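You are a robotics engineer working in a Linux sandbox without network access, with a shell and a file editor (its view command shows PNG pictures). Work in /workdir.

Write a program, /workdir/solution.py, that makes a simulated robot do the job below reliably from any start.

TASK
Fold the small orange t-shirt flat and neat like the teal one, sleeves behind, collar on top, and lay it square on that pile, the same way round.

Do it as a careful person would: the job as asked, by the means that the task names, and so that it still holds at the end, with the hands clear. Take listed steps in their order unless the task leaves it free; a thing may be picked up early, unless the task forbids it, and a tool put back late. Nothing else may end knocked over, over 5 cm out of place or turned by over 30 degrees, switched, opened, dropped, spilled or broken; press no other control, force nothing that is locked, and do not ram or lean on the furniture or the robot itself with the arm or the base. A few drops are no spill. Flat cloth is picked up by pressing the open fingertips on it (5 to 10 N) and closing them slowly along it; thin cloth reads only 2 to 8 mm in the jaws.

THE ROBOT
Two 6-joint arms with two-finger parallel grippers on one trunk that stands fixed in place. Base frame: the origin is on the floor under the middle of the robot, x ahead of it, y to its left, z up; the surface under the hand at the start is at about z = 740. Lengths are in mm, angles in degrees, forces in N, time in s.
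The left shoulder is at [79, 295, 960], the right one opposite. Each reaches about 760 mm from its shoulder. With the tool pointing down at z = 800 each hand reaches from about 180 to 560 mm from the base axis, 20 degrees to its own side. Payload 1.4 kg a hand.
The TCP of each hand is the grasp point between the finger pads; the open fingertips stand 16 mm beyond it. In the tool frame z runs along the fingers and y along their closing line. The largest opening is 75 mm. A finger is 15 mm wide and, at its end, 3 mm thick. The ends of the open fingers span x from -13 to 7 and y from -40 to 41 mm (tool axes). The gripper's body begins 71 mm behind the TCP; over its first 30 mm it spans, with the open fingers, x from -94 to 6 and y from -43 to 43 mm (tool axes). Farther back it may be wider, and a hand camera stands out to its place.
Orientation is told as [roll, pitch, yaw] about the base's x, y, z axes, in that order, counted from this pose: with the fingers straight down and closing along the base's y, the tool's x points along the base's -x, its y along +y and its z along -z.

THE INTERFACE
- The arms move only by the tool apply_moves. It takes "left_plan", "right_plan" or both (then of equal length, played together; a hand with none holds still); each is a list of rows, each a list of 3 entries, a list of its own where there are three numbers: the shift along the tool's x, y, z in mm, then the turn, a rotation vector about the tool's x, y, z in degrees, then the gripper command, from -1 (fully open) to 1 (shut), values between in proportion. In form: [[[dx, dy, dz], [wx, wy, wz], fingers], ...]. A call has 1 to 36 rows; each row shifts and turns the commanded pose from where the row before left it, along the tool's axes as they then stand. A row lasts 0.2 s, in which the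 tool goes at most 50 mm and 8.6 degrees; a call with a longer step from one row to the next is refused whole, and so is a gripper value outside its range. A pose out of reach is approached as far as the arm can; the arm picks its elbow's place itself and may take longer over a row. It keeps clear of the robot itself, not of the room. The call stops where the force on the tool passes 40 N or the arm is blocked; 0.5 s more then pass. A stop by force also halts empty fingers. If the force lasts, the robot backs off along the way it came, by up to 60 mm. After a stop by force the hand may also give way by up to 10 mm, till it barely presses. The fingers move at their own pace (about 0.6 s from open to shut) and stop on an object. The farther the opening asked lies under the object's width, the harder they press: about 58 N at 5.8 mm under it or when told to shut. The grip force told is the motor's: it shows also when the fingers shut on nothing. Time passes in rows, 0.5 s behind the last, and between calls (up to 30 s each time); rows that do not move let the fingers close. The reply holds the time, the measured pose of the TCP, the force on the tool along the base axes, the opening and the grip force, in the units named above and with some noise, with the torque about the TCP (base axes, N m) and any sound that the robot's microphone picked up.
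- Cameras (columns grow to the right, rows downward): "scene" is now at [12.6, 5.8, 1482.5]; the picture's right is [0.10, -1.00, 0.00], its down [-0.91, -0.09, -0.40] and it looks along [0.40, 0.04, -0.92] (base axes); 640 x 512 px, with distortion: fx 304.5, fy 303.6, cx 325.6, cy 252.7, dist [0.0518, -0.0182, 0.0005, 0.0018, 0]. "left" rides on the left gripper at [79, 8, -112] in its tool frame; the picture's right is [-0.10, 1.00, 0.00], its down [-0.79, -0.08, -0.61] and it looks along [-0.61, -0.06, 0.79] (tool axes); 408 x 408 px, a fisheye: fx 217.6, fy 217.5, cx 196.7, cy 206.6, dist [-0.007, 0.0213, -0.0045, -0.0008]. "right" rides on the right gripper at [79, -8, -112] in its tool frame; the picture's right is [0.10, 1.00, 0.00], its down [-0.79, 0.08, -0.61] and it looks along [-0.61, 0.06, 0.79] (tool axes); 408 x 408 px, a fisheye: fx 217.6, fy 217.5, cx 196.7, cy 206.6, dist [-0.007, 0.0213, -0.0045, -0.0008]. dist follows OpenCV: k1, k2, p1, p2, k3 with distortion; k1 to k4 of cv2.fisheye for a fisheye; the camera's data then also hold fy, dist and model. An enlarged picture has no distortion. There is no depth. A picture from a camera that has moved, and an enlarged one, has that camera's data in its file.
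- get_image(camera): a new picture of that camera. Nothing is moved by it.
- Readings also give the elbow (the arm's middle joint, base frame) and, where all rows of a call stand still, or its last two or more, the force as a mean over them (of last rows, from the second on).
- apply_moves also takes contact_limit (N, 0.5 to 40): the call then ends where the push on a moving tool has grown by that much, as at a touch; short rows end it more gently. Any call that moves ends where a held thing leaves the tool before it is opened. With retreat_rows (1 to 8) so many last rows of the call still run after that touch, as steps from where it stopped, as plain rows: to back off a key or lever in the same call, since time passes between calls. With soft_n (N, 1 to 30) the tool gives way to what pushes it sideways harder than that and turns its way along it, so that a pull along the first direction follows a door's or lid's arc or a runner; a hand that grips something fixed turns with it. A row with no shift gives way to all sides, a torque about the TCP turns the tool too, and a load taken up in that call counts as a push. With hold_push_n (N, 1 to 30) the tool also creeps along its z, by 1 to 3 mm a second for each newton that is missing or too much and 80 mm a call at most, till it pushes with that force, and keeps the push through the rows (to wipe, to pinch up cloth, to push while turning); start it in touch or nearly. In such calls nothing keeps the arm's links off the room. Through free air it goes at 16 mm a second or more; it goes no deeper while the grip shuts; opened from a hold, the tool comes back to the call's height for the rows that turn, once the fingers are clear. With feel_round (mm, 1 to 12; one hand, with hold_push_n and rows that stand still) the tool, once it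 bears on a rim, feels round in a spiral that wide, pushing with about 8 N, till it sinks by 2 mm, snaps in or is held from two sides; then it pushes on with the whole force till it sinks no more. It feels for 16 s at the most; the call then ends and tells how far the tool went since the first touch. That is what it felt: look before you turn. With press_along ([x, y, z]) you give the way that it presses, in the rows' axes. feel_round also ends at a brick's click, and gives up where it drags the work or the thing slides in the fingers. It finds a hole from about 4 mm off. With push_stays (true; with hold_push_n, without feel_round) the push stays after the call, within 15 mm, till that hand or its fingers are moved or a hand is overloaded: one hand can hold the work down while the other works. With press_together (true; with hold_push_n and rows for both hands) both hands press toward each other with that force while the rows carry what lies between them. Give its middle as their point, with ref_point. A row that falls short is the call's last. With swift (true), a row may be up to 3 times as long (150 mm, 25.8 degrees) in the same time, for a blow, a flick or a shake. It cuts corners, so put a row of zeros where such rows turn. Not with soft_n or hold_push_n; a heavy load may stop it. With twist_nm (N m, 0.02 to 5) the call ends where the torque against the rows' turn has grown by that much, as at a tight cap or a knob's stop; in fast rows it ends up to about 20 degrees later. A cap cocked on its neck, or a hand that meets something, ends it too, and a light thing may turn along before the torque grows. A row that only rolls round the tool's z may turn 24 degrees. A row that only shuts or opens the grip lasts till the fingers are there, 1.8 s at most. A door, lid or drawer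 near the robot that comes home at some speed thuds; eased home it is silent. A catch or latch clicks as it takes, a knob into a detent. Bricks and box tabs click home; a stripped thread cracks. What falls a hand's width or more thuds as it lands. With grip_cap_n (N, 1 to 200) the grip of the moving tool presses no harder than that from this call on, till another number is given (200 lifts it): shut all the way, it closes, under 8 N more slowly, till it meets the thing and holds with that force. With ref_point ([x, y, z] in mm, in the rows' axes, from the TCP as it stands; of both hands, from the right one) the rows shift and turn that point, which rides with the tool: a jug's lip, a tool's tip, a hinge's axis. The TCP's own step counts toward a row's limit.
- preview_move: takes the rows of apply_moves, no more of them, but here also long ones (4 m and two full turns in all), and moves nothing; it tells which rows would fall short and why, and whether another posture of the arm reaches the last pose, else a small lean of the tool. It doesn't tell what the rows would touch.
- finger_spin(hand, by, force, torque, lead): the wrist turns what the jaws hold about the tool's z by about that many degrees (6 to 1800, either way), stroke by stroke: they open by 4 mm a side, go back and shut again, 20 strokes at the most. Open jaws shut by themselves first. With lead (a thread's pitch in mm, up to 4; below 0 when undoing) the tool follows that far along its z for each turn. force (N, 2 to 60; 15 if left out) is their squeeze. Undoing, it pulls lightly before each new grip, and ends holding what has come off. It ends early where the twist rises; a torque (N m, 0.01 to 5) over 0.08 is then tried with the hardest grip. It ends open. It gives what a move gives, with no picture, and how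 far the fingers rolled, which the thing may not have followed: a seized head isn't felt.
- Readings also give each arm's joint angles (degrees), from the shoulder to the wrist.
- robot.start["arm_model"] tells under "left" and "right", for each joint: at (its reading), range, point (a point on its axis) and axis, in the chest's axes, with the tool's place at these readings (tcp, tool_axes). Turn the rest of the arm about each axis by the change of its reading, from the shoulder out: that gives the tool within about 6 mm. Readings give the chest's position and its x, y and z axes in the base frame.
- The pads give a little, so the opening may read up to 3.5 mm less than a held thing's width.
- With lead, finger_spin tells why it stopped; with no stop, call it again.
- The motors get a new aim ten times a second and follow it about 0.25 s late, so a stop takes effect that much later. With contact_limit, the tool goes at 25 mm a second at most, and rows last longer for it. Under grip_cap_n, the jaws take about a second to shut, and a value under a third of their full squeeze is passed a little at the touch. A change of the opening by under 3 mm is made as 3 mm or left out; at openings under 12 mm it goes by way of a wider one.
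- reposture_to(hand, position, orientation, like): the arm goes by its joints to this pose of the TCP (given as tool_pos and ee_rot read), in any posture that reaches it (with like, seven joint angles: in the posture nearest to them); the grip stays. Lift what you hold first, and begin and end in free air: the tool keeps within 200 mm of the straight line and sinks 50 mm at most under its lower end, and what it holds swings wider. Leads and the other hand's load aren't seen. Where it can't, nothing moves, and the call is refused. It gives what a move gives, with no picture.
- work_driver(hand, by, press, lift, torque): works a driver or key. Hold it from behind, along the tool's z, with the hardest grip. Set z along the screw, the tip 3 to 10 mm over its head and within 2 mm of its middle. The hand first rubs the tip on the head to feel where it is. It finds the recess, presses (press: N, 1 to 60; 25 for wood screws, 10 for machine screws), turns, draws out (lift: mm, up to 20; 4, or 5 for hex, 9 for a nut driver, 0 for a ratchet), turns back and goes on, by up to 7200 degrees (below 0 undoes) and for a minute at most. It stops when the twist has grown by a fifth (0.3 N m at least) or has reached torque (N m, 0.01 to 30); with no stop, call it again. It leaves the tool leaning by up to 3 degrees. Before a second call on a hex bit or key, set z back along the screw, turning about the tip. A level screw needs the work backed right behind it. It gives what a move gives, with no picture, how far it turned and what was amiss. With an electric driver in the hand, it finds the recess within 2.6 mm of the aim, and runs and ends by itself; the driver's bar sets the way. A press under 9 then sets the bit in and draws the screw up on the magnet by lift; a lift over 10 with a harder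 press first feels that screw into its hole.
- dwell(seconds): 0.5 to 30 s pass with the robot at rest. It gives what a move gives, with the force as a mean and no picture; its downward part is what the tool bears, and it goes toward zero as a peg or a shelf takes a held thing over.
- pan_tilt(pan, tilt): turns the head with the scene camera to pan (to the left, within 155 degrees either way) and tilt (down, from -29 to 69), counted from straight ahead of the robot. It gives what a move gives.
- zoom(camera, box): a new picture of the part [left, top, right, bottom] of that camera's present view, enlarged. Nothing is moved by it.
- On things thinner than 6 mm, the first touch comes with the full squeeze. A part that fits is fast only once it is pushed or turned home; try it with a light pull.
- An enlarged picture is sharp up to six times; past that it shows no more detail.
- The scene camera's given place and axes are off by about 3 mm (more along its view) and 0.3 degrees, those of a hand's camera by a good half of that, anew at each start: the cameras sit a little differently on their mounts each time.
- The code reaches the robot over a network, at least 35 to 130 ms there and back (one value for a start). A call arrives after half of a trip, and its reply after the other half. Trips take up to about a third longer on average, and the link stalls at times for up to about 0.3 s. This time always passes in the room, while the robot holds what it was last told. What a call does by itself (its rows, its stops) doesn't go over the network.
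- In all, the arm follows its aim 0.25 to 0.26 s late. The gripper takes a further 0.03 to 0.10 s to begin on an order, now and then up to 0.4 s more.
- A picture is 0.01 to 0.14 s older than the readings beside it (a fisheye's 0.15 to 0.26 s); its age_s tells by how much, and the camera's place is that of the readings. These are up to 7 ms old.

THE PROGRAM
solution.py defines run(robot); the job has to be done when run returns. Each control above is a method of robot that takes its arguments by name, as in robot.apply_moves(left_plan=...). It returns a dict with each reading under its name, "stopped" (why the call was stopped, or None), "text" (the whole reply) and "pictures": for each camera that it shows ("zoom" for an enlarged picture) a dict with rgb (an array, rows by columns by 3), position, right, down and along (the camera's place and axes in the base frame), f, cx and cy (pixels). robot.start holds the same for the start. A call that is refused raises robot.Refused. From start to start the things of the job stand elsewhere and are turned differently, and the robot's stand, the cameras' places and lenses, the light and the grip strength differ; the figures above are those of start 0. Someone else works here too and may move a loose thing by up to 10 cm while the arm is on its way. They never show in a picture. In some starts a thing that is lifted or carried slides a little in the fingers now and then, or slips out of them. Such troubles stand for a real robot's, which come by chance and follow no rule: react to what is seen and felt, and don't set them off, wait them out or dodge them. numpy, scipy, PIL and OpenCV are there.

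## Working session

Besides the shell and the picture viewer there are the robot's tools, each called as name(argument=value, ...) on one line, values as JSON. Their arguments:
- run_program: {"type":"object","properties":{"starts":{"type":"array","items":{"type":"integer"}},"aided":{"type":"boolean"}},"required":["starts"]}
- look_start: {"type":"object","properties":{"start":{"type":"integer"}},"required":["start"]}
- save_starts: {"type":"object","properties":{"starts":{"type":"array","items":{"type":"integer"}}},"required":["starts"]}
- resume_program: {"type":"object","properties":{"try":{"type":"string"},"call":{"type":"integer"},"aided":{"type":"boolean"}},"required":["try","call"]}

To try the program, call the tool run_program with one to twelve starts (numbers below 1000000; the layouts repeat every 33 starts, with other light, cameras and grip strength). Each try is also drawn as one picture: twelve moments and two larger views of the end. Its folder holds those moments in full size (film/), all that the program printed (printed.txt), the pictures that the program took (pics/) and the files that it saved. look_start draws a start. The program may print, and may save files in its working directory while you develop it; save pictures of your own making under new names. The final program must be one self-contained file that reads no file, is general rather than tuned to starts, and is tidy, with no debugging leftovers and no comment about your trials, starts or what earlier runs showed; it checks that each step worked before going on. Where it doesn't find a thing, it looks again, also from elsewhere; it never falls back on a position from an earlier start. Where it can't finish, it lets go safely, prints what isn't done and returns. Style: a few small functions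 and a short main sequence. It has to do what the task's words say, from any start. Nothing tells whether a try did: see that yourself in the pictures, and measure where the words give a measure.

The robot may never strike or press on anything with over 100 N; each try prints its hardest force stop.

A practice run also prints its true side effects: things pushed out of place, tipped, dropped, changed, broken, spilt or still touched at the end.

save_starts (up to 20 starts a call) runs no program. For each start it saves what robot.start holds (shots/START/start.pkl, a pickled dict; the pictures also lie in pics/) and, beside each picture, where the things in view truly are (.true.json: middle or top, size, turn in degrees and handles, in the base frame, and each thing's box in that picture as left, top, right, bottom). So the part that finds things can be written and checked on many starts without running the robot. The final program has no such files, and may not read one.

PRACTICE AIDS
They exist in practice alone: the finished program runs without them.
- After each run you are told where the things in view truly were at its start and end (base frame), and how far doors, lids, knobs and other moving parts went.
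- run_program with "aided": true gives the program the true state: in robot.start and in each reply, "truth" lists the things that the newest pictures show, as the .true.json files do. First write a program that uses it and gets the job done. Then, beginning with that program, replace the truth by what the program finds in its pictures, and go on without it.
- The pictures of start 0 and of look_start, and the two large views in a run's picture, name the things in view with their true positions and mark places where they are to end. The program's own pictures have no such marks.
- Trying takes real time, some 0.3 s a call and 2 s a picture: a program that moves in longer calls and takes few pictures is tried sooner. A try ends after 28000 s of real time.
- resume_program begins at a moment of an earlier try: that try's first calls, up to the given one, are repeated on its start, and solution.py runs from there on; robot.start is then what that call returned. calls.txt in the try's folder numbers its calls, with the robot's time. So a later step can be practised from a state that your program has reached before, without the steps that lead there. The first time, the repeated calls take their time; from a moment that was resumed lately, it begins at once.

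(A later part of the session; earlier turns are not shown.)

View /workdir/dev/a.png

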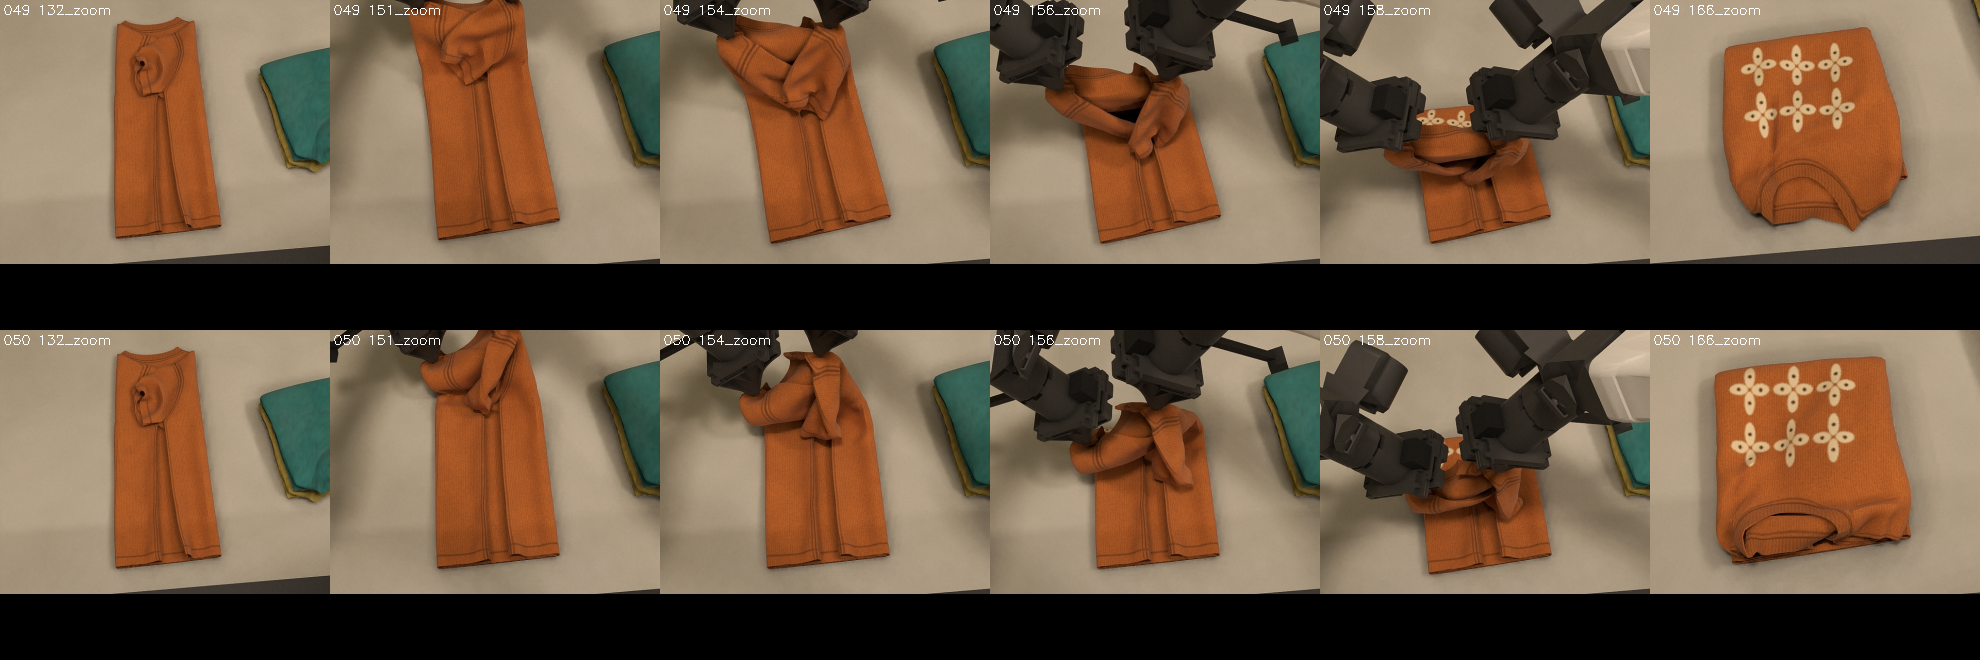

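```bash
cd /workdir; ls; ls dev; cat dev/mk.sh; cat dev/dbg.py; cat dev/var.py; wc dev/core.py dev/steps.py
```

```text
__pycache__
dev
pics
runs
shots
solution.py
start0
a.png
b.png
cmp.py
core.py
core_039.py
core_043.py
core_046.py
dbg.py
dbg_046.py
dry.py
e1.py
e2.py
e3.py
e4.py
exp.py
exp_collar.py
exp_drag.py
exp_fold.py
exp_push.py
exp_t1.py
exp_tow.py
exp_two.py
keys.py
laid.py
lib0.py
lib1.py
lib2.py
log.py
log.txt
m1.py
mk.sh
mont.py
ov.py
ov0.png
ov1.png
ov2.png
piles.json
piles_all.json
pin.py
pin2.py
pk.py
res.py
sel.py
show.py
side.py
solution_043.py
solution_046.py
steps.py
steps_039.py
steps_043.py
steps_046.py
steps_047.py
steps_old.py
steps_tow.py
t.png
t1.py
t2.py
t3.py
t4.py
t5.py
t6.py
t7.py
t8.py
tops.py
tv.png
tv.py
util.py
var.py
cd /workdir; cat dev/core.py dev/steps.py dev/var.py dev/dbg.py $@ > solution.py; python3 -m py_compile solution.py; date

# ---- development hooks
import time, builtins, re
_log = open("log.txt", "w")
def print(*a, **k):
    builtins.print(*a, file=_log, flush=True, **k)
_T0 = time.time()
_A = []
CFG = dict(half=[88, 80], stage=0, peek=[], stop=0, firm=0.85, hard=1.1, roll=dict(left=-3, right=0),
           collar=dict(slant=50, s=427, inset=-1, short=16, taut=8, z=26, rise=(0.8, 0.8), skew=(0, 0), knots=[0, 0.45, 0.7, 1], roll=0, swift=False, ts=list(np.arange(1, 21) / 20)),
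           two=dict(out=3, inset=15, taut=3, z=58, h=105, short=14, step=20))
def REPORT(frame, points, gap):
    local = frame.local(points)
    try: e = "v+ %s v- %s" % (edge(local, 1, 1, 20, 240)((20, 240)).round(), edge(local, 1, -1, 20, 240)((20, 240)).round())
    except Trouble: e = ""
    print("frame", frame.origin[:2].round(), round(frame.angle, 1), "gap %.1f" % gap, e, "ext", local.min(0).round(), local.max(0).round())
def SETUP(arms):
    _A.append(arms)
    import os, re
    v = VAR.get("run%d" % int(re.findall(r"(\d+)_start", os.getcwd())[-1]), VAR.get(int(re.findall(r"start(\d+)", os.getcwd())[-1]), {}))
    print(v)
    for k, x in v.items():
        if isinstance(x, dict): CFG[k].update(x)
        else: CFG[k] = x
    if 'drift' in CFG: arms.drifts = [np.array(CFG['drift'])]
def DBG(tag, cams=(), zoom=None, half=280):
    A = _A[0]; r = A.reply
    s = "%s t=%.0f/%.0f" % (tag, r["t"], time.time() - _T0)
    for h in HANDS:
        p, R = A.pose(h)
        if np.linalg.norm(p - A.PARK[h][0]) < 30: continue
        s += " | %s %s e%s F%s w%s" % (h[0], np.round(p).astype(int), np.round(p - A.aim[h][0]).astype(int), np.round(r[h + "_wrist_force"]).astype(int), r[h + "_grip_width"])
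    print(s)
    for h in cams: A.picture(h)
    if zoom is not None: A.close_up(zoom, half)
_move = Arms.move
def _checked(self, paths, *a, **k):
    for h, path in paths.items():
        m = [margin(h, g[0], g[1]) for g in path]
        if min(m) < 0:
            g = path[int(np.argmin(m))]
            print("  !! margin", h, np.round(g[0]), np.round(joints(h, *g[:2])[0]), np.round(joints(h, *g[:2])[1]))
    ok = _move(self, paths, *a, **k)
    if not ok: print("  stopped:", str(self.reply["stopped"])[:120], [l[:200] for l in self.reply["text"].split("\n") if "out of reach" in l])
    else:
        for h in paths:
            e = self.pose(h)[0] - self.aim[h][0]
            if np.linalg.norm(e) > 36: print("  !! off", h, np.round(self.aim[h][0]), np.round(e), repr([l for l in self.reply["text"].split("\n") if not re.match(r"(left_|right_|t:|chest|head)", l)])[:260])
    return ok
Arms.move = _checked

def SIDEVIEW(arms, pile):
    for tip, axes in ((pile.at(0, -215, 45), tool(pile.angle + 90 - 25, 48)), (pile.at(0, 215, 45), tool(pile.angle - 90 + 25, 48))):
        h = "right" if pile.local(tip)[1] < 0 else "left"
        arms.swing({h: (tip + 120 * UP, axes)}, 75)
        arms.move({h: [(tip + 30 * UP, lean(h, tip + 30 * UP, axes))]})
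        arms.picture(h)
        arms.leave([h], 200)
_R = dict(stage=1, stop=1)
_49 = dict(_R, drift=(-5, -10.6), peek=[6, 9, 12, 15])
VAR = {"run49": dict(_49, collar=dict(skew=(50, 50))),
       "run50": dict(_49, collar=dict(skew=(25, 65), rise=(0.4, 0.85))),
       }
  348  2280 17167 dev/core.py
  341  2609 18201 dev/steps.py
  689  4889 35368 total
```

```bash
cd /workdir; cat dev/core.py
```

```text
from functools import partial

import cv2
import numpy as np
from scipy.ndimage import binary_opening, distance_transform_edt
from scipy.spatial import cKDTree
from scipy.spatial.transform import Rotation

HANDS = ("left", "right")
SIDE = {"left": 1, "right": -1}
SHOULDER = {"left": np.array([60.0, 300.0, 960.0]), "right": np.array([60.0, -300.0, 960.0])}
TABLE = 740.0
UP = np.array([0.0, 0.0, 1.0])
DOWN = np.diag([-1.0, 1.0, -1.0])
TIP = 16.0
OPENING = 33.0

# Half of the shirt's outline: (distance from the hem, distance from the middle line).
PATTERN = [(0, 166), (263, 166), (247, 204), (337, 259), (400, 165), (440, 67), (450, 54), (439, 30), (435, 0)]
LENGTH = 450.0


class Trouble(Exception):
    """A step did not work and cannot be mended."""


# ---------------------------------------------------------------- geometry

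def unit(deg):
    return np.array([np.cos(np.radians(deg)), np.sin(np.radians(deg)), 0.0])


def heading(vec):
    return np.degrees(np.arctan2(vec[1], vec[0]))


def wrap(deg):
    return (deg + 180) % 360 - 180


def turn(axis, deg):
    return Rotation.from_rotvec(np.asarray(axis, float) * np.radians(deg)).as_matrix()


def tool(yaw, pitch=0.0, roll=0.0):
    """Tool axes; pitch points the fingers along the heading yaw, roll to the left of it."""
    return turn(UP, yaw) @ turn([1, 0, 0], roll) @ turn([0, 1, 0], -pitch) @ DOWN


class Frame:
    """Axes on the table: s runs toward a garment's collar, v to the left of that."""

    def __init__(self, origin, angle):
        self.origin, self.angle = np.array([origin[0], origin[1], TABLE]), angle
        self.s, self.v = unit(angle), unit(angle + 90)

    def at(self, s, v, z=0.0):
        return self.origin + np.multiply(s, self.s) + v * self.v + z * UP

    def local(self, points):
        d = np.asarray(points)[..., :2] - self.origin[:2]
        return np.stack([d @ self.s[:2], d @ self.v[:2]], -1)


def joints(hand, tip, axes):
    """Stretch (mm) of the arm and its joint angles for a fingertip pose."""
    x, z = axes[:, 0], axes[:, 2]
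    wrist = tip - 182.4 * z - 43.7 * x - SHOULDER[hand]
    out, side = unit(heading(wrist)), unit(heading(wrist) + 90)
    pitch = np.arctan2(z @ out, -z[2])
    r, h = wrist @ out - 20 - 74 * np.sin(pitch), wrist[2] + 74 * np.cos(pitch)
    bend = np.arccos(np.clip((r * r + h * h - 264.0 ** 2 - 252.3 ** 2) / (2 * 264.0 * 252.3), -1, 1))
    upper = np.arctan2(r, h) - np.arctan2(252.3 * np.sin(bend), 264.0 + 252.3 * np.cos(bend))
    elbow = bend + np.radians(13.8)
    rest = -out * np.cos(pitch) - UP * np.sin(pitch)
    spin = np.arctan2(np.cross(x, rest) @ z, rest @ x)
    return np.hypot(r, h), np.degrees([upper, elbow, np.pi - pitch - upper - elbow, np.arcsin(z @ side), spin])


def margin(hand, tip, axes):
    """How far a pose lies inside the arm's limits; negative when it is out of reach."""
    stretch, q = joints(hand, tip, axes)
    return min((510 - stretch) / 2, *(np.array([118, 172, 88, 88, 118]) - np.abs(q)))


def lean(hand, tip, axes, about=None):
    """The axes, leaned outward (about a given line, if any) and twisted as little as is needed to reach the point."""
    side = unit(heading(tip - SHOULDER[hand]) - 90)
    about = side if about is None else about * np.sign(about @ side)
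    options = []
    for angle in range(0, 71, 2):
        leaned = turn(about, angle) @ axes
        spin = joints(hand, tip, leaned)[1][-1]
        options.append(leaned @ turn(UP, spin - np.clip(spin, -112, 112)))
        if margin(hand, tip, options[-1]) >= 4:
            break
    return max(options, key=lambda o: margin(hand, tip, o))


# ---------------------------------------------------------------- seeing

def project(pic, points):
    d = np.asarray(points, float) - pic["position"]
    depth = np.maximum(d @ pic["along"], 1.0)
    x, y = d @ pic["right"] / depth, d @ pic["down"] / depth
    k = pic.get("dist")
    if pic.get("model") == "fisheye":
        r = np.hypot(x, y) + 1e-9
        t = np.arctan(r)
        scale = t * (1 + k[0] * t ** 2 + k[1] * t ** 4 + k[2] * t ** 6 + k[3] * t ** 8) / r
        x, y = x * scale, y * scale
    elif k is not None:
        r2 = np.minimum(x * x + y * y, 3.0)
        scale = 1 + k[0] * r2 + k[1] * r2 ** 2 + k[4] * r2 ** 3
        x, y = (x * scale + 2 * k[2] * x * y + k[3] * (r2 + 2 * x * x),
                y * scale + k[2] * (r2 + 2 * y * y) + 2 * k[3] * x * y)
    return np.stack([pic["f"] * x + pic["cx"], pic.get("fy", pic["f"]) * y + pic["cy"]], -1)


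def top_view(pic, centre, half, height, step=1.0):
    """The picture as seen from above on a level plane; rows run along x, columns along y."""
    offsets = np.arange(-half, half + step / 2, step)
    x, y = np.meshgrid(centre[0] + offsets, centre[1] + offsets, indexing="ij")
    uv = project(pic, np.dstack([x, y, np.full_like(x, TABLE + height)])).astype(np.float32)
    rgb = cv2.GaussianBlur(pic["rgb"].astype(np.float32), (0, 0), 0.7)
    pale = rgb.min(2)
    white = rgb[pale >= np.percentile(pale, 90)].mean(0)
    return cv2.remap(rgb * (200 / white), uv[..., 0], uv[..., 1], cv2.INTER_LINEAR)


def colour_mask(rgb, colour):
    r, g, b = np.moveaxis(rgb, -1, 0)
    if colour == "orange":
        return ((r - g) > 0.15 * (r + g) + 2) & ((r - b) > 0.25 * (r + b))
    return ((g - r) > 0.2 * (r + g) + 2) & (b > 0.7 * g)


def outline(pic, colour, centre, half, height, step=1.0):
    """Outline (base x, y) of the largest patch of that colour, or None."""
    mask = colour_mask(top_view(pic, centre, half, height, step), colour).astype(np.uint8)
    mask = cv2.morphologyEx(mask, cv2.MORPH_OPEN, np.ones((3, 3), np.uint8))
    mask = cv2.morphologyEx(mask, cv2.MORPH_CLOSE, np.ones((5, 5), np.uint8))
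    found = max(cv2.findContours(mask, cv2.RETR_EXTERNAL, cv2.CHAIN_APPROX_NONE)[0], key=cv2.contourArea, default=None)
    if found is None or cv2.contourArea(found) * step ** 2 < 3000:
        return None
    return found[:, 0, ::-1] * step - half + np.asarray(centre[:2], float)


def pattern(v_low=-300.0, v_high=300.0, s_low=0.0):
    """Points along the outline that the shirt has when it is folded at these lines."""
    half = np.array([(0, 0)] + PATTERN, float)
    corners = np.vstack([half, half[-2::-1] * [1, -1]])
    mask = np.zeros((480, 600), np.uint8)
    cv2.fillPoly(mask, [np.int32(corners[:, ::-1] + [300, 10])], 1)
    mask[:, :int(300 + v_low)] = mask[:, int(301 + v_high):] = mask[:int(10 + s_low)] = 0
    return cv2.findContours(mask, cv2.RETR_EXTERNAL, cv2.CHAIN_APPROX_NONE)[0][0][:, 0, ::-1] - [10.0, 300.0]


def fit(model, points, angles):
    """The frame that lays the model outline best on the points, and the mean gap left."""
    tree, points, results = cKDTree(model), points[::3], []
    for angle in angles:
        frame = Frame(points.mean(0) - turn(UP, angle)[:2, :2] @ model.mean(0), angle)
        for _ in range(40):
            gap, nearest = tree.query(frame.local(points))
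            weight = 1 / (1 + (gap / 8) ** 2)
            a, b = (p - np.average(p, 0, weight) for p in (model[nearest], points))
            angle = np.degrees(np.arctan2(weight @ (a[:, 0] * b[:, 1] - a[:, 1] * b[:, 0]), weight @ (a * b).sum(1)))
            frame = Frame(np.average(points - model[nearest] @ turn(UP, angle)[:2, :2].T, 0, weight), angle)
        results.append((frame, gap.mean()))
    return min(results, key=lambda r: r[1])


def edge(local, axis, sign, low, high):
    """Offset and slope of the outline's outermost side along that axis, between low and high on the other."""
    other = local[:, 1 - axis]
    spots = [x for x in np.arange(low, high + 1, 6.0) if np.any(np.abs(other - x) < 3)]
    if len(spots) < 4:
        raise Trouble("an edge of the cloth is not where it should be")
    reach = [sign * np.max(sign * local[np.abs(other - x) < 3, axis]) for x in spots]
    return np.poly1d(np.polyfit(spots, reach, 1))


# ---------------------------------------------------------------- moving

class Arms:
    """Moves the fingertips through absolute poses and keeps track of what was commanded."""

    PARK = {"left": (np.array([270.0, 440.0, 980.0]), tool(25)), "right": (np.array([130.0, -600.0, 980.0]), tool(-70))}

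    def __init__(self, robot):
        self.robot, self.reply = robot, robot.start
        self.aim = {h: self.pose(h) for h in HANDS}
        self.opening = {h: self.width(h) if self.width(h) > 30 or self.reply[h + "_gripper_force"] < 5 else 0.0 for h in HANDS}
        self.scene, self.drifts, self.seen, self.astray = None, [], {}, set()

    def pose(self, hand):
        axes = Rotation.from_euler("xyz", self.reply[hand + "_ee_rot"], degrees=True).as_matrix() @ DOWN
        return np.array(self.reply[hand + "_tool_pos"]) + TIP * axes[:, 2], axes

    def width(self, hand):
        return self.reply[hand + "_grip_width"]

    def rows(self, hand, count, tip, axes, opening=None):
        start, now = self.aim[hand]
        spin = Rotation.from_matrix(now.T @ axes).as_rotvec() / count
        self.opening[hand] = self.opening[hand] if opening is None else opening
        grip, rows = float(np.clip(1 - self.opening[hand] / 37.5, -1, 1)), []
        for _ in range(count):
            then = now @ Rotation.from_rotvec(spin).as_matrix()
            shift = (tip - start) / count - TIP * (then[:, 2] - now[:, 2])
            rows.append([(now.T @ shift).tolist(), np.degrees(spin).tolist(), grip])
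            now = then
        self.aim[hand] = (np.array(tip, float), axes)
        return rows

    def move(self, paths, step=45.0, **options):
        """paths: for each hand a list of (fingertip, axes[, opening]). False if the move was stopped."""
        plans, pace = {h: [] for h in paths}, 3 if options.get("swift") else 1
        for goals in zip(*paths.values()):
            count = 1
            for hand, (tip, axes, *_) in zip(paths, goals):
                swing = np.degrees(Rotation.from_matrix(self.aim[hand][1].T @ axes).magnitude())
                count = max(count, int(np.ceil(max(np.linalg.norm(tip - self.aim[hand][0]) / step, swing / 8.4) / pace)))
            for hand, goal in zip(paths, goals):
                plans[hand] += self.rows(hand, count, *goal)
        for i in range(0, max(map(len, plans.values())), 36):
            self.reply = self.robot.apply_moves(**{h + "_plan": p[i:i + 36] for h, p in plans.items()}, **options)
            if self.reply["stopped"] or "out of reach" in self.reply["text"]:
                self.aim.update({h: self.pose(h) for h in paths})
                self.astray.update(paths)
                return False
        return True

    def shift(self, shifts, step=45.0, **options):
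        return self.move({h: [(self.aim[h][0] + d, self.aim[h][1])] for h, d in shifts.items()}, step, **options)

    def draw(self, shifts, step, about=None):
        """Like shift, but the hands lean as far as the way asks for."""
        ends = {h: self.aim[h][0] + d for h, d in shifts.items()}
        return self.move({h: [(p, lean(h, p, self.aim[h][1], about))] for h, p in ends.items()}, step)

    def grip(self, hands, opening):
        """Opens or shuts the jaws and waits for them."""
        self.move({h: [(*self.aim[h], opening)] * (1 if opening else 2) for h in hands}, grip_cap_n=30)

    def holding(self):
        return min(self.width(h) for h in HANDS) > 1.3

    def press(self, hands, firm):
        """Lowers the fingertips onto the work till the soft joints have given way by a set amount."""
        self.shift({h: UP * (TABLE - 2 - self.aim[h][0][2]) for h in hands}, step=12)
        for _ in range(2):
            give = {h: firm * (6 + np.linalg.norm((self.aim[h][0] - SHOULDER[h])[:2]) / 40) for h in hands}
            more = {h: give[h] - (self.pose(h)[0][2] - self.aim[h][0][2]) for h in hands}
            if max(more.values()) < 2:
                break
            self.shift({h: -UP * max(more[h], 0) for h in hands}, step=12)

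    def leave(self, hands=HANDS, height=100.0):
        """Takes the hands straight up and out of the camera's view."""
        self.draw({h: UP * max(TABLE + height - self.aim[h][0][2], 1.0) for h in hands}, 30)
        self.swing({h: self.PARK[h] for h in hands})
        for hand in sorted(self.astray.intersection(hands)):
            tip, axes = self.aim[hand] = self.PARK[hand]
            angles = Rotation.from_matrix(axes @ DOWN).as_euler("xyz", degrees=True)
            self.reply = self.robot.reposture_to(hand=hand, position=list(tip - TIP * axes[:, 2]), orientation=list(angles))
            self.astray.remove(hand)

    def swing(self, goals, opening=None):
        """Takes the hands through free air to the poses, each on a curve round its own shoulder."""
        paths = {}
        for hand, (tip, axes) in goals.items():
            (a, start), base = self.aim[hand], SHOULDER[hand]
            polar = np.array([[np.linalg.norm((p - base)[:2]), heading(p - base), p[2] - base[2]] for p in (a, tip)])
            spin = Rotation.from_matrix((turn(UP, -polar[0, 1]) @ start).T @ turn(UP, -polar[1, 1]) @ axes).as_rotvec()
            paths[hand] = []
            for t in (0.25, 0.5, 0.75, 1.0):
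                r, bearing, z = polar[0] + t * (polar[1] - polar[0])
                p = base + r * unit(bearing) + z * UP
                o = turn(UP, bearing - polar[0, 1]) @ start @ Rotation.from_rotvec(t * spin).as_matrix()
                paths[hand].append((p, lean(hand, p, o), opening[hand] if isinstance(opening, dict) else opening))
        return self.move(paths)

    def approach(self, poses, opening, height):
        """Brings the fingertips from above to that height over the poses; False if stopped or if the work was moved."""
        if not self.swing({h: (p + 100 * UP, axes) for h, (p, axes) in poses.items()}, opening) or self.disturbed():
            return False
        return self.move({h: [(p + height * UP, lean(h, p + height * UP, axes, axes[:, 1]))] for h, (p, axes) in poses.items()})

    def disturbed(self):
        """Whether a garment that was looked at since the last approach now shows well outside its place."""
        pic, half, step, strays = self.picture("scene"), 400, 4.0, 0
        while self.seen:
            colour, (points, height) = self.seen.popitem()
            now, before = (colour_mask(top_view(p, points.mean(0), half, height, step), colour) for p in (pic, self.scene))
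            known = [np.int32(np.round((points - points.mean(0) + half) / step))[:, ::-1].copy()]
            away = step * distance_transform_edt(cv2.fillPoly(np.ones(now.shape, np.uint8), known, 0))
            strays += binary_opening(now & ~before & (away > 8) & (away < 60), np.ones((3, 3))).sum()
        if strays: DBG("strays %d" % strays)
        return strays > 40

    def drift(self):
        """How far the hands found the cloth from where the scene camera puts it."""
        return np.mean(self.drifts, 0) if self.drifts else np.zeros(2)

    def picture(self, camera):
        return self.robot.get_image(camera=camera)["pictures"][camera]

    def close_up(self, centre, half, height=0.0):
        self.scene = self.scene or self.picture("scene")
        uv = project(self.scene, [[centre[0] + i, centre[1] + j, TABLE + height] for i in (-half, half) for j in (-half, half)])
        box = np.clip([uv.min(0), uv.max(0)], 0, np.array(self.scene["rgb"].shape[1::-1]) - 1)
        return self.robot.zoom(camera="scene", box=[int(x) for x in box.ravel()])["pictures"]["zoom"]


def find(arms, colour, height):
    """Outline of the garment of that colour: a look at the whole table, then a close one."""
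    for pan in (None, 20, -35, -5):
        if pan is not None:
            arms.robot.pan_tilt(pan=pan, tilt=62)
        arms.scene = arms.picture("scene")
        rough = outline(arms.scene, colour, (500, -100), 750, height, step=4.0)
        if rough is not None:
            centre, half = (rough.max(0) + rough.min(0)) / 2, np.ceil(np.ptp(rough, axis=0).max() / 2 + 30)
            fine = outline(arms.close_up(centre, half, height), colour, centre, half, height)
            if fine is not None:
                arms.seen[colour] = (fine, height)
                return fine + arms.drift()
    raise Trouble(f"the {colour} shirt is not in view")


def hand_offset(arms, hand, points, spot):
    """How far the hand, standing on the cloth, is from the spot, judged by the outline in its own picture."""
    half, reach = 45, 35
    tip = arms.pose(hand)[0]
    view = top_view(arms.picture(hand), tip, half, tip[2] - TABLE)
    cloth, level = colour_mask(view, "orange"), view.mean(2)
    bare = ~cloth & (level > 75)
    seen = cloth.astype(np.float32) - bare
    expected = -np.ones((2 * (half + reach) + 1,) * 2, np.float32)
    cv2.fillPoly(expected, [np.int32(np.round(points - spot[:2] + half + reach))[:, ::-1]], 1)
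    score = cv2.matchTemplate(expected, seen, cv2.TM_CCORR) / max(np.abs(seen).sum(), 1)
    offsets = reach - np.indices(score.shape)
    best = np.unravel_index(np.argmax(score - 2e-5 * (offsets ** 2).sum(0)), score.shape)
    if score[best] < 0.8 or min(cloth.mean(), bare.mean()) < 0.04:
        return None
    return np.append(offsets[:, best[0], best[1]], 0.0)
```

```bash
cd /workdir; cat dev/steps.py
```

```text
# ---------------------------------------------------------------- folding

def half_width(s):
    """Half the width of the folded strip; it tapers, since the collar end spreads when it is turned over."""
    return np.interp(s, [0, LENGTH], CFG["half"])


def slide(arms, frame, goal, spots, points, spread, low):
    """Presses both hands on the shirt and slides it from one frame to the other, keeping its outline beyond low."""
    swing, middle = wrap(goal.angle - frame.angle), np.mean(spots, 0)
    start, end = frame.at(*middle), goal.at(*middle)
    shares = np.linspace(0, 1, int(max(abs(swing) / 7, np.linalg.norm(end - start) / 25, 2)) + 2)
    centres = [start + t * (end - start) for t in shares]
    for t, centre in zip(shares[1:], centres[1:]):
        centre[:2] = np.maximum(centre[:2], low - ((points - start[:2]) @ turn(UP, swing * t)[:2, :2].T).min(0))
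    paths = {}
    for hand, spot in zip(HANDS, spots):
        arm = frame.at(*spot) - start
        tips = [c + turn(UP, swing * t) @ (arm + spread * min(4 * t, 1) * unit(heading(arm))) for c, t in zip(centres, shares)]
        yaw = heading(tips[len(tips) // 2] - SHOULDER[hand]) - swing / 2
        paths[hand] = [(p, lean(hand, p, tool(yaw + swing * t))) for p, t in zip(tips, shares)]
    if arms.approach({h: p[0] for h, p in paths.items()}, 0, 35):
        arms.press(HANDS, CFG["firm"])
        DBG("slide")
        arms.move({h: [(np.append(p[:2], arms.aim[h][0][2]), axes) for p, axes in path[1:]] for h, path in paths.items()})
        lag = {h: (arms.aim[h][0] - arms.pose(h)[0]) * [1, 1, 0] for h in HANDS}
        arms.shift(lag, step=20)
        DBG("slid")
        arms.shift({h: 30 * UP - lag[h] for h in HANDS}, step=20)
    arms.leave()


def survey(arms, model, angles):
    """The frame and outline of the orange shirt, if it has the shape of the model, else None."""
    points = find(arms, "orange", 3 if np.ptp(model[:, 1]) > 250 else 7)
    frame, gap = fit(model, points, angles)
    REPORT(frame, points, gap)
    return (frame, points) if gap < 9 else None


def bring(arms, model, goal, spots, spread, low):
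    """Slides the shirt till it lies at the goal, with the hands at these spots of it; gives its frame and outline."""
    angles = range(0, 360, 30) if spots is None else range(-15, 136, 30)
    for attempt in range(5):
        seen = survey(arms, model, angles)
        if seen is None:
            raise Trouble("the shirt does not lie as it should for the next fold")
        frame, points = seen
        swing = wrap(goal.angle - frame.angle)
        if max(abs(swing) / 7, np.linalg.norm(frame.at(225, 0) - goal.at(225, 0)) / 30) < (1 if attempt < 3 else 1.7):
            return seen
        across = 140 * unit(90 - swing / 2 - frame.angle)[:2]
        slide(arms, frame, goal, spots or [(245, 0) + across, (245, 0) - across], points, spread, low)
    raise Trouble("the shirt could not be slid into place")


def pinch(arms, poses, height, firm, points=None):
    """Pinches up the cloth at the poses, guided by the hand cameras if its outline is given.

    Gives each hand's aiming offset, or None if a hand holds nothing."""
    if not arms.approach(poses, OPENING, height):
        return None
    aims = {h: 2 * p - arms.pose(h)[0] for h, (p, _) in poses.items()}
    hands, drift = HANDS, arms.drift()
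    for last in (False, False, True):
        arms.move({h: [(np.append(aims[h][:2], TABLE + height), arms.aim[h][1])] for h in hands})
        arms.press(hands, firm)
        offsets = {h: (arms.pose(h)[0] - p) * [1, 1, 0] for h, (p, _) in poses.items()}
        misses = {h: -offsets[h] if points is None else hand_offset(arms, h, points, poses[h][0]) for h in hands}
        DBG("pressed %s" % {h: m if m is None else m[:2].round().tolist() for h, m in misses.items()})
        hands = [h for h, m in misses.items() if m is not None and np.linalg.norm(m) > 3.5 and not last]
        if points is not None:
            arms.drifts += [drift + (offsets[h] + m)[:2] for h, m in misses.items() if m is not None and h not in hands]
        if not hands:
            break
        aims.update({h: arms.aim[h][0] + misses[h] for h in hands})
        arms.shift({h: UP * (TABLE + height - arms.aim[h][0][2]) for h in hands})
    if points is None: DBG("blind", cams=HANDS)
    arms.grip(HANDS, 0)
    DBG("shut")
    arms.shift({h: UP * (TABLE + 18 - arms.aim[h][0][2]) for h in HANDS})
    DBG("lifted %s" % arms.drift().round(1))
    if not arms.holding():
        arms.grip(HANDS, OPENING)
        return None
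    return offsets


def arc(start, end, rise, count, roundness=2.0):
    """Points on an arch from start to end: a flattened half circle, or more pointed if less round."""
    turns = np.linspace(0, np.pi, count + 1)[1:]
    heights = rise * (1 - np.abs(np.cos(turns)) ** roundness) ** (1 / roundness) + 8 * (turns < 2)
    return [start + (end - start) * (1 - np.cos(t)) / 2 + z * UP for t, z in zip(turns, heights)]


def lay_over(arms, paths, wipes, about=None, **options):
    """Takes the pinched cloth along the paths and wipes it off the fingers; after an early slip lays it back."""
    done = 0
    for i in CFG["peek"] if len(paths["left"]) > 12 else []:
        arms.move({h: p[done:i] for h, p in paths.items()}); done = i
        DBG("peek", zoom=(430, 10), half=210)
    over = arms.move({h: p[done:] for h, p in paths.items()}, **options)
    if not over:
        reached = int(np.argmin([np.linalg.norm(p - arms.pose("left")[0]) for p, _ in paths["left"]]))
        over = reached > len(paths["left"]) / 2
        arms.move({h: path[reached:] if over else path[reached::-1] for h, path in paths.items()})
    DBG("over")
    arms.grip(HANDS, 14 if over else OPENING)
    if over:
        arms.draw(wipes, 15, about)
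    return over


def fold_side(arms, frame, points, side, attempt):
    """Folds one side over with its sleeve, a hand at the hem and a hand at the cuff."""
    local = frame.local(points)
    seam = side * edge(local, 1, side, 15, 90)(14)
    hem = edge(local, 0, -1, *sorted((side * 110, side * 155)))(side * 150)
    depth = np.max(side * local[:, 1]) - 16
    cuff = local[side * local[:, 1] > depth, 0]
    spots = {"left": ((cuff.min() + cuff.max()) / 2, depth), "right": (hem + 14, seam - 9)}
    poses, paths = {}, {}
    for hand, (s, v) in spots.items():
        line = half_width(s) if side > 0 else 2 * half_width(s) - edge(local, 1, 1, 20, 400)(s)
        height = 18 if side < 0 and hand == "left" else 14
        start, end = frame.at(s, side * (v - OPENING / 2)), frame.at(s, side * (2 * (line + 7) - v + OPENING), height)
        tips = [start] + arc(start, end, 0.7 * (v - OPENING - line), 12)
        axes = max((tool(frame.angle + a) for a in (0, 180)), key=lambda o: min(margin(hand, p, o) for p in tips))
        poses[hand], *paths[hand] = [(p + 3 * axes[:, 0], axes) for p in tips]
        roll = CFG["roll"][hand] + (0, -3, 3, -6)[attempt]
        poses[hand] = (poses[hand][0], turn(frame.s, -side * roll) @ axes)
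    offsets = pinch(arms, poses, 18, CFG["hard"], points)
    if offsets is None:
        return False
    paths = {h: [(p + offsets[h], lean(h, p + offsets[h], axes, frame.s)) for p, axes in paths[h]] for h in HANDS}
    return lay_over(arms, paths, {"left": -side * 60 * frame.v, "right": -side * 25 * frame.v}, frame.s)


def fold_collar(arms, frame, points, attempt):
    """Takes the strip by its shoulders and folds the collar half over onto the hem half."""
    V = CFG["collar"]
    local, slant = frame.local(points), V["slant"]
    line = (edge(local, 0, -1, -70, 70)(0) + LENGTH - 20) / 2
    poses, paths, wipes = {}, {}, {}
    for hand, side in SIDE.items():
        out = unit(side * slant)[:2]
        corner = np.array([V["s"], edge(local, 1, side, 330, 410)(415) - side * V["inset"]]) - 5 * attempt * out
        inner = corner - out * OPENING
        start = frame.at(*(corner + inner) / 2)
        end = frame.at(2 * line - inner[0] + V["short"], inner[1] + side * V["taut"], V["z"])
        path = []
        for t in [0] + V["ts"]:
            p = start + (end - start) * (1 - np.cos(np.pi * t)) / 2 + UP * V["rise"][side < 0] * (inner[0] - line) * np.sin(np.pi * t)
            p = p + frame.v * V["skew"][side < 0] * np.interp(t, V["knots"], [0, 1, 1, 0])
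            yaw = frame.angle - side * (90 - np.interp(t, [0, 0.5, 1], [slant, 0, -20]))
            towards = frame.angle - side * np.interp(t, [0, 0.4], [90 - slant, 90])
            axes = turn(unit(towards - 90), 34) @ tool(yaw, 0, side * V["roll"] * (t == 0))
            axes = lean(hand, p, axes, None if t else axes[:, 1])
            path.append((p + 3 * axes[:, 0], axes))
        poses[hand], *paths[hand] = path
        wipes[hand] = -40 * unit(frame.angle - side * 35)
    return pinch(arms, poses, 21, CFG["hard"]) is not None and lay_over(arms, paths, wipes, swift=V["swift"])


def fold(arms, name, how, *place):
    """Brings the shirt into place and makes a fold; looks and tries again where the cloth was not taken."""
    for attempt in range(4):
        done = how(arms, *bring(arms, *place), attempt=attempt)
        arms.leave()
        if done:
            return
    raise Trouble(f"the {name} is not folded over")


# ---------------------------------------------------------------- stacking

def rectangle(points):
    """Frame at the middle of a folded shirt, its s pointing away from the robot, and its size."""
    frame = Frame(points.mean(0), (cv2.minAreaRect(points.astype(np.float32))[2] + 45) % 90 - 45)
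    left, right = (edge(frame.local(points), 1, side, -65, 75) for side in (1, -1))
    frame = Frame(frame.at(0, (left(0) + right(0)) / 2), frame.angle + np.degrees(np.arctan((left[1] + right[1]) / 2)))
    local = frame.local(points)
    return Frame(frame.at((local[:, 0].max() + local[:, 0].min()) / 2, 0), frame.angle), np.ptp(local, axis=0)


def push_pose(tip, yaw):
    """Pose of the right hand with the flat side of its fingers to a thing that lies against that heading."""
    options = [(tilt + 3 * abs(roll), tool(yaw, tilt, roll)) for tilt in range(-15, 21, 5) for roll in range(-30, 31, 3)]
    axes = min(options, key=lambda o: o[0] + 20 * max(0, 4 - margin("right", tip, o[1])))[1]
    return tip, axes


def push(arms, pile, goal):
    """Pushes the pile toward the goal, with both open fingers at the foot of one of its long sides."""
    most = abs(goal.origin[1] - pile.origin[1]) / 5
    swing = np.clip(goal.angle - pile.angle, -most, most)
    along, aside = Frame(pile.origin, pile.angle + swing / 2).local(goal.origin)
    facing = 90 * np.sign(aside if abs(aside) > 15 else -400 - pile.origin[1])
    ahead = max(abs(aside), abs(aside) / 2 + (abs(along) > 30) * min(abs(along), 60), 1)
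    across = -facing / 90 * np.clip(1.3 * along, -0.6 * ahead, 0.6 * ahead)
    spot = np.clip(-(across * 95 + 95 ** 2 * np.radians(swing)) / ahead, -60, 60)
    midway, path = Frame(pile.origin, pile.angle + facing + swing / 2), []
    for t, gap, z in [(0, 45, -3)] + [(t, 0, 4) for t in np.linspace(0, 1, 7)] + [(1, 35, 15)]:
        frame = Frame(midway.at(t * ahead, t * across), pile.angle + facing + t * swing)
        tip = frame.at(-95 - gap, spot, z)
        path.append(push_pose(tip + UP * np.linalg.norm((tip - SHOULDER["right"])[:2]) / 70, frame.angle - 2 * facing))
    opening = 11 / max(11 / 75, *(abs(axes[2, 1]) for _, axes in path))
    path = [(tip + UP * abs(axes[2, 1]) * opening / 2, axes) for tip, axes in path]
    print("push", facing, round(ahead), round(across), round(spot), round(swing), "open", round(opening), "z", path[0][1][:, 2].round(2), path[1][1][:, 2].round(2), path[-1][1][:, 2].round(2))
    if arms.approach({"right": path[0]}, opening, 0):
        DBG("beside", cams=["right"])
        arms.move({"right": path[1:-1]}, step=15, contact_limit=18)
        DBG("pushed", cams=["right"])
        arms.draw({"right": path[-1][0] - path[-2][0]}, 15)
    arms.leave(["right"], 150)


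def spare(pile):
    """How far a pile lies inside the region where both hands can lay a shirt on it, clear of the packet."""
    stretch = np.linalg.norm((pile.at(95, 72) - SHOULDER["left"])[:2])
    twist = pile.angle - heading(pile.at(-125, -72) - SHOULDER["right"])
    return min(700 - stretch, 3 * (40 - twist), pile.origin[0] - 365, -105 - max(pile.at(s, 95)[1] for s in (-115, 115)))


def workplace(home):
    """The place within that region to which the pile is pushed most easily."""
    def effort(work):
        along, aside = Frame(home.origin, (home.angle + work.angle) / 2).local(work.origin)
        swing = abs(work.angle - home.angle)
        return abs(aside) + 4 * abs(along) + 2 * swing + 20 * max(0, swing - aside / 6) + 30 * max(0, 22 - spare(work))

    return min((Frame((x, y), a) for x in range(360, 531, 10) for y in range(-340, -209, 10) for a in range(-16, 21, 4)), key=effort)


def move_pile(arms, colour, height, goal, arrived):
    """Pushes the pile, topped by the shirt of that colour, till it has arrived; gives that shirt's frame and size."""
    for pushes in range(7):
        frame, size = rectangle(find(arms, colour, height))
        print(colour, frame.origin.round(), round(frame.angle, 1), size.round(), "goal", goal.origin[:2].round(), round(goal.angle))
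        if arrived(frame, pushes):
            return frame, size
        push(arms, frame, goal)
    raise Trouble("the pile could not be pushed into place")


def corner_pose(hand, tip, angle, inward):
    """Pose of a hand on a corner of the packet's fold: closing across the fold, leaning away from the other hand."""
    side = 1 if hand == "left" else -1
    options = [(abs(a) + b + c, turn(unit(angle - 90), b) @ tool(angle - side * (90 - c), inward + a))
               for a in range(-12, 13, 3) for b in range(0, 31, 5) for c in (0, 10, 20)]
    axes = min(options, key=lambda o: o[0] + 20 * max(0, 4 - margin(hand, tip, o[1])))[1]
    return tip + 3 * axes[:, 0], axes


def carry(arms, points, pile, length, attempt):
    """Takes the packet by the corners of its fold and draws it up onto the pile, its collar end trailing."""
    V = CFG["two"]
    box, size = rectangle(points)
    print("packet", box.origin.round(), round(box.angle, 1), size.round())
    if size[0] > length + 50:
        raise Trouble("the shirt is not folded in half")
    local = box.local(points)
    crease = edge(local, 0, 1, -70, 70)
    left, right = (edge(local, 1, side, 30, 95)(95) - side * V["inset"] for side in (1, -1))
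    spots = {h: box.at(crease(v) + V["out"] - 5 * attempt - OPENING / 2, v) for h, v in zip(HANDS, (left, right))}
    start = Frame((spots["left"] + spots["right"]) / 2, heading(spots["left"] - spots["right"]) - 90)
    end, span = Frame(pile.at(length / 2 - V["short"], 0), pile.angle), (left - right) / 2 + V["taut"]

    def through(frame, way, leans):
        paths = {h: [corner_pose(h, frame.at(s, side * span, z), frame.angle, inward) for s, z in way]
                 for h, side, inward in zip(HANDS, (1, -1), leans)}
        return arms.move(paths, step=V["step"])

    poses = {h: corner_pose(h, spots[h], box.angle, inward) for h, inward in zip(HANDS, (38, 25))}
    if pinch(arms, poses, 34, 1.0) is None:
        return False
    H = V["h"]
    ready = min(end.local(start.at(22 - H, 0))[0], -length)
    laid = through(start, [(-15, 55), (-45, 95), (22 - H, H)], (38, 25)) and through(end, [(ready, H)], (48, 18))
    DBG("across", zoom=end.at(-250, 0), half=200)
    laid = laid and through(end, [(-160, H), (-100, H), (-35, H), (-17, H - 24), (-5, H - 48), (0, V["z"])], (48, 18))
    DBG("down")
    if not laid:
        arms.draw({h: 70 * end.s + UP * (TABLE + 60 - arms.aim[h][0][2]) for h in HANDS}, 20)
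    arms.grip(HANDS, 24)
    arms.draw({h: side * 35 * end.v + 12 * end.s + 12 * UP for h, side in zip(HANDS, (1, -1))}, 12)
    return laid


def stack(arms):
    """Pushes the pile into reach of both hands, lays the packet on it and pushes the pile back to where it was."""
    home = rectangle(find(arms, "teal", 36))[0]
    top = ("teal", 36)
    try:
        for attempt in range(4):
            pile, size = move_pile(arms, *top, workplace(home), lambda frame, _: spare(frame) > 0)
            laid = carry(arms, find(arms, "orange", 14), pile, size[0], attempt)
            arms.leave(height=170)
            if laid:
                top = ("orange", 60)
                box = check(arms, pile, size)
                SIDEVIEW(arms, pile)
                home = Frame(home.at(*pile.local(box.origin)), home.angle + box.angle - pile.angle)
                return
        raise Trouble("the folded shirt is not on the pile")
    finally:
        move_pile(arms, *top, home, lambda frame, pushes: np.all(np.abs(home.local(frame.origin)) < (30, 16 + 3 * pushes)) and abs(frame.angle - home.angle) < 20)


def check(arms, pile, size):
    """Measures the laid shirt against the one under it."""
    points = find(arms, "orange", 60)
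    local = pile.local(points)
    box, dims = rectangle(points)
    print("LAID", pile.local(box.origin).round(), round(box.angle - pile.angle, 1), dims.round(), local.min(0).round(), local.max(0).round())
    return box


def run(robot):
    arms = Arms(robot)
    SETUP(arms)
    try:
        robot.pan_tilt(pan=-5, tilt=62)
        arms.leave(height=220)
        clear = find(arms, "teal", 36)[:, 1].max() + 30
        y, half = max(-175, clear + 20), half_width(LENGTH / 2)
        if CFG["stage"] < 1:
            fold(arms, "first side", partial(fold_side, side=1), pattern(), Frame((495, y), 90), None, 4, (-np.inf, clear))
            fold(arms, "second side", partial(fold_side, side=-1), pattern(v_high=half), Frame((330, y), 90), [(340, 30), (70, 30)], 0, (-np.inf, clear))
        if CFG["stage"] < 2:
            fold(arms, "collar half", fold_collar, pattern(-half, half), Frame((220, 10), -2), [(380, 0), (50, 0)], 2, (215, clear))
        if CFG["stop"]:
            points = find(arms, "orange", 14)
            print("packet", rectangle(points)[1].round())
        else:
            stack(arms)
    except (Trouble, robot.Refused) as trouble:
        print("Not done:", trouble)
        arms.grip(HANDS, OPENING)
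        arms.leave()
```

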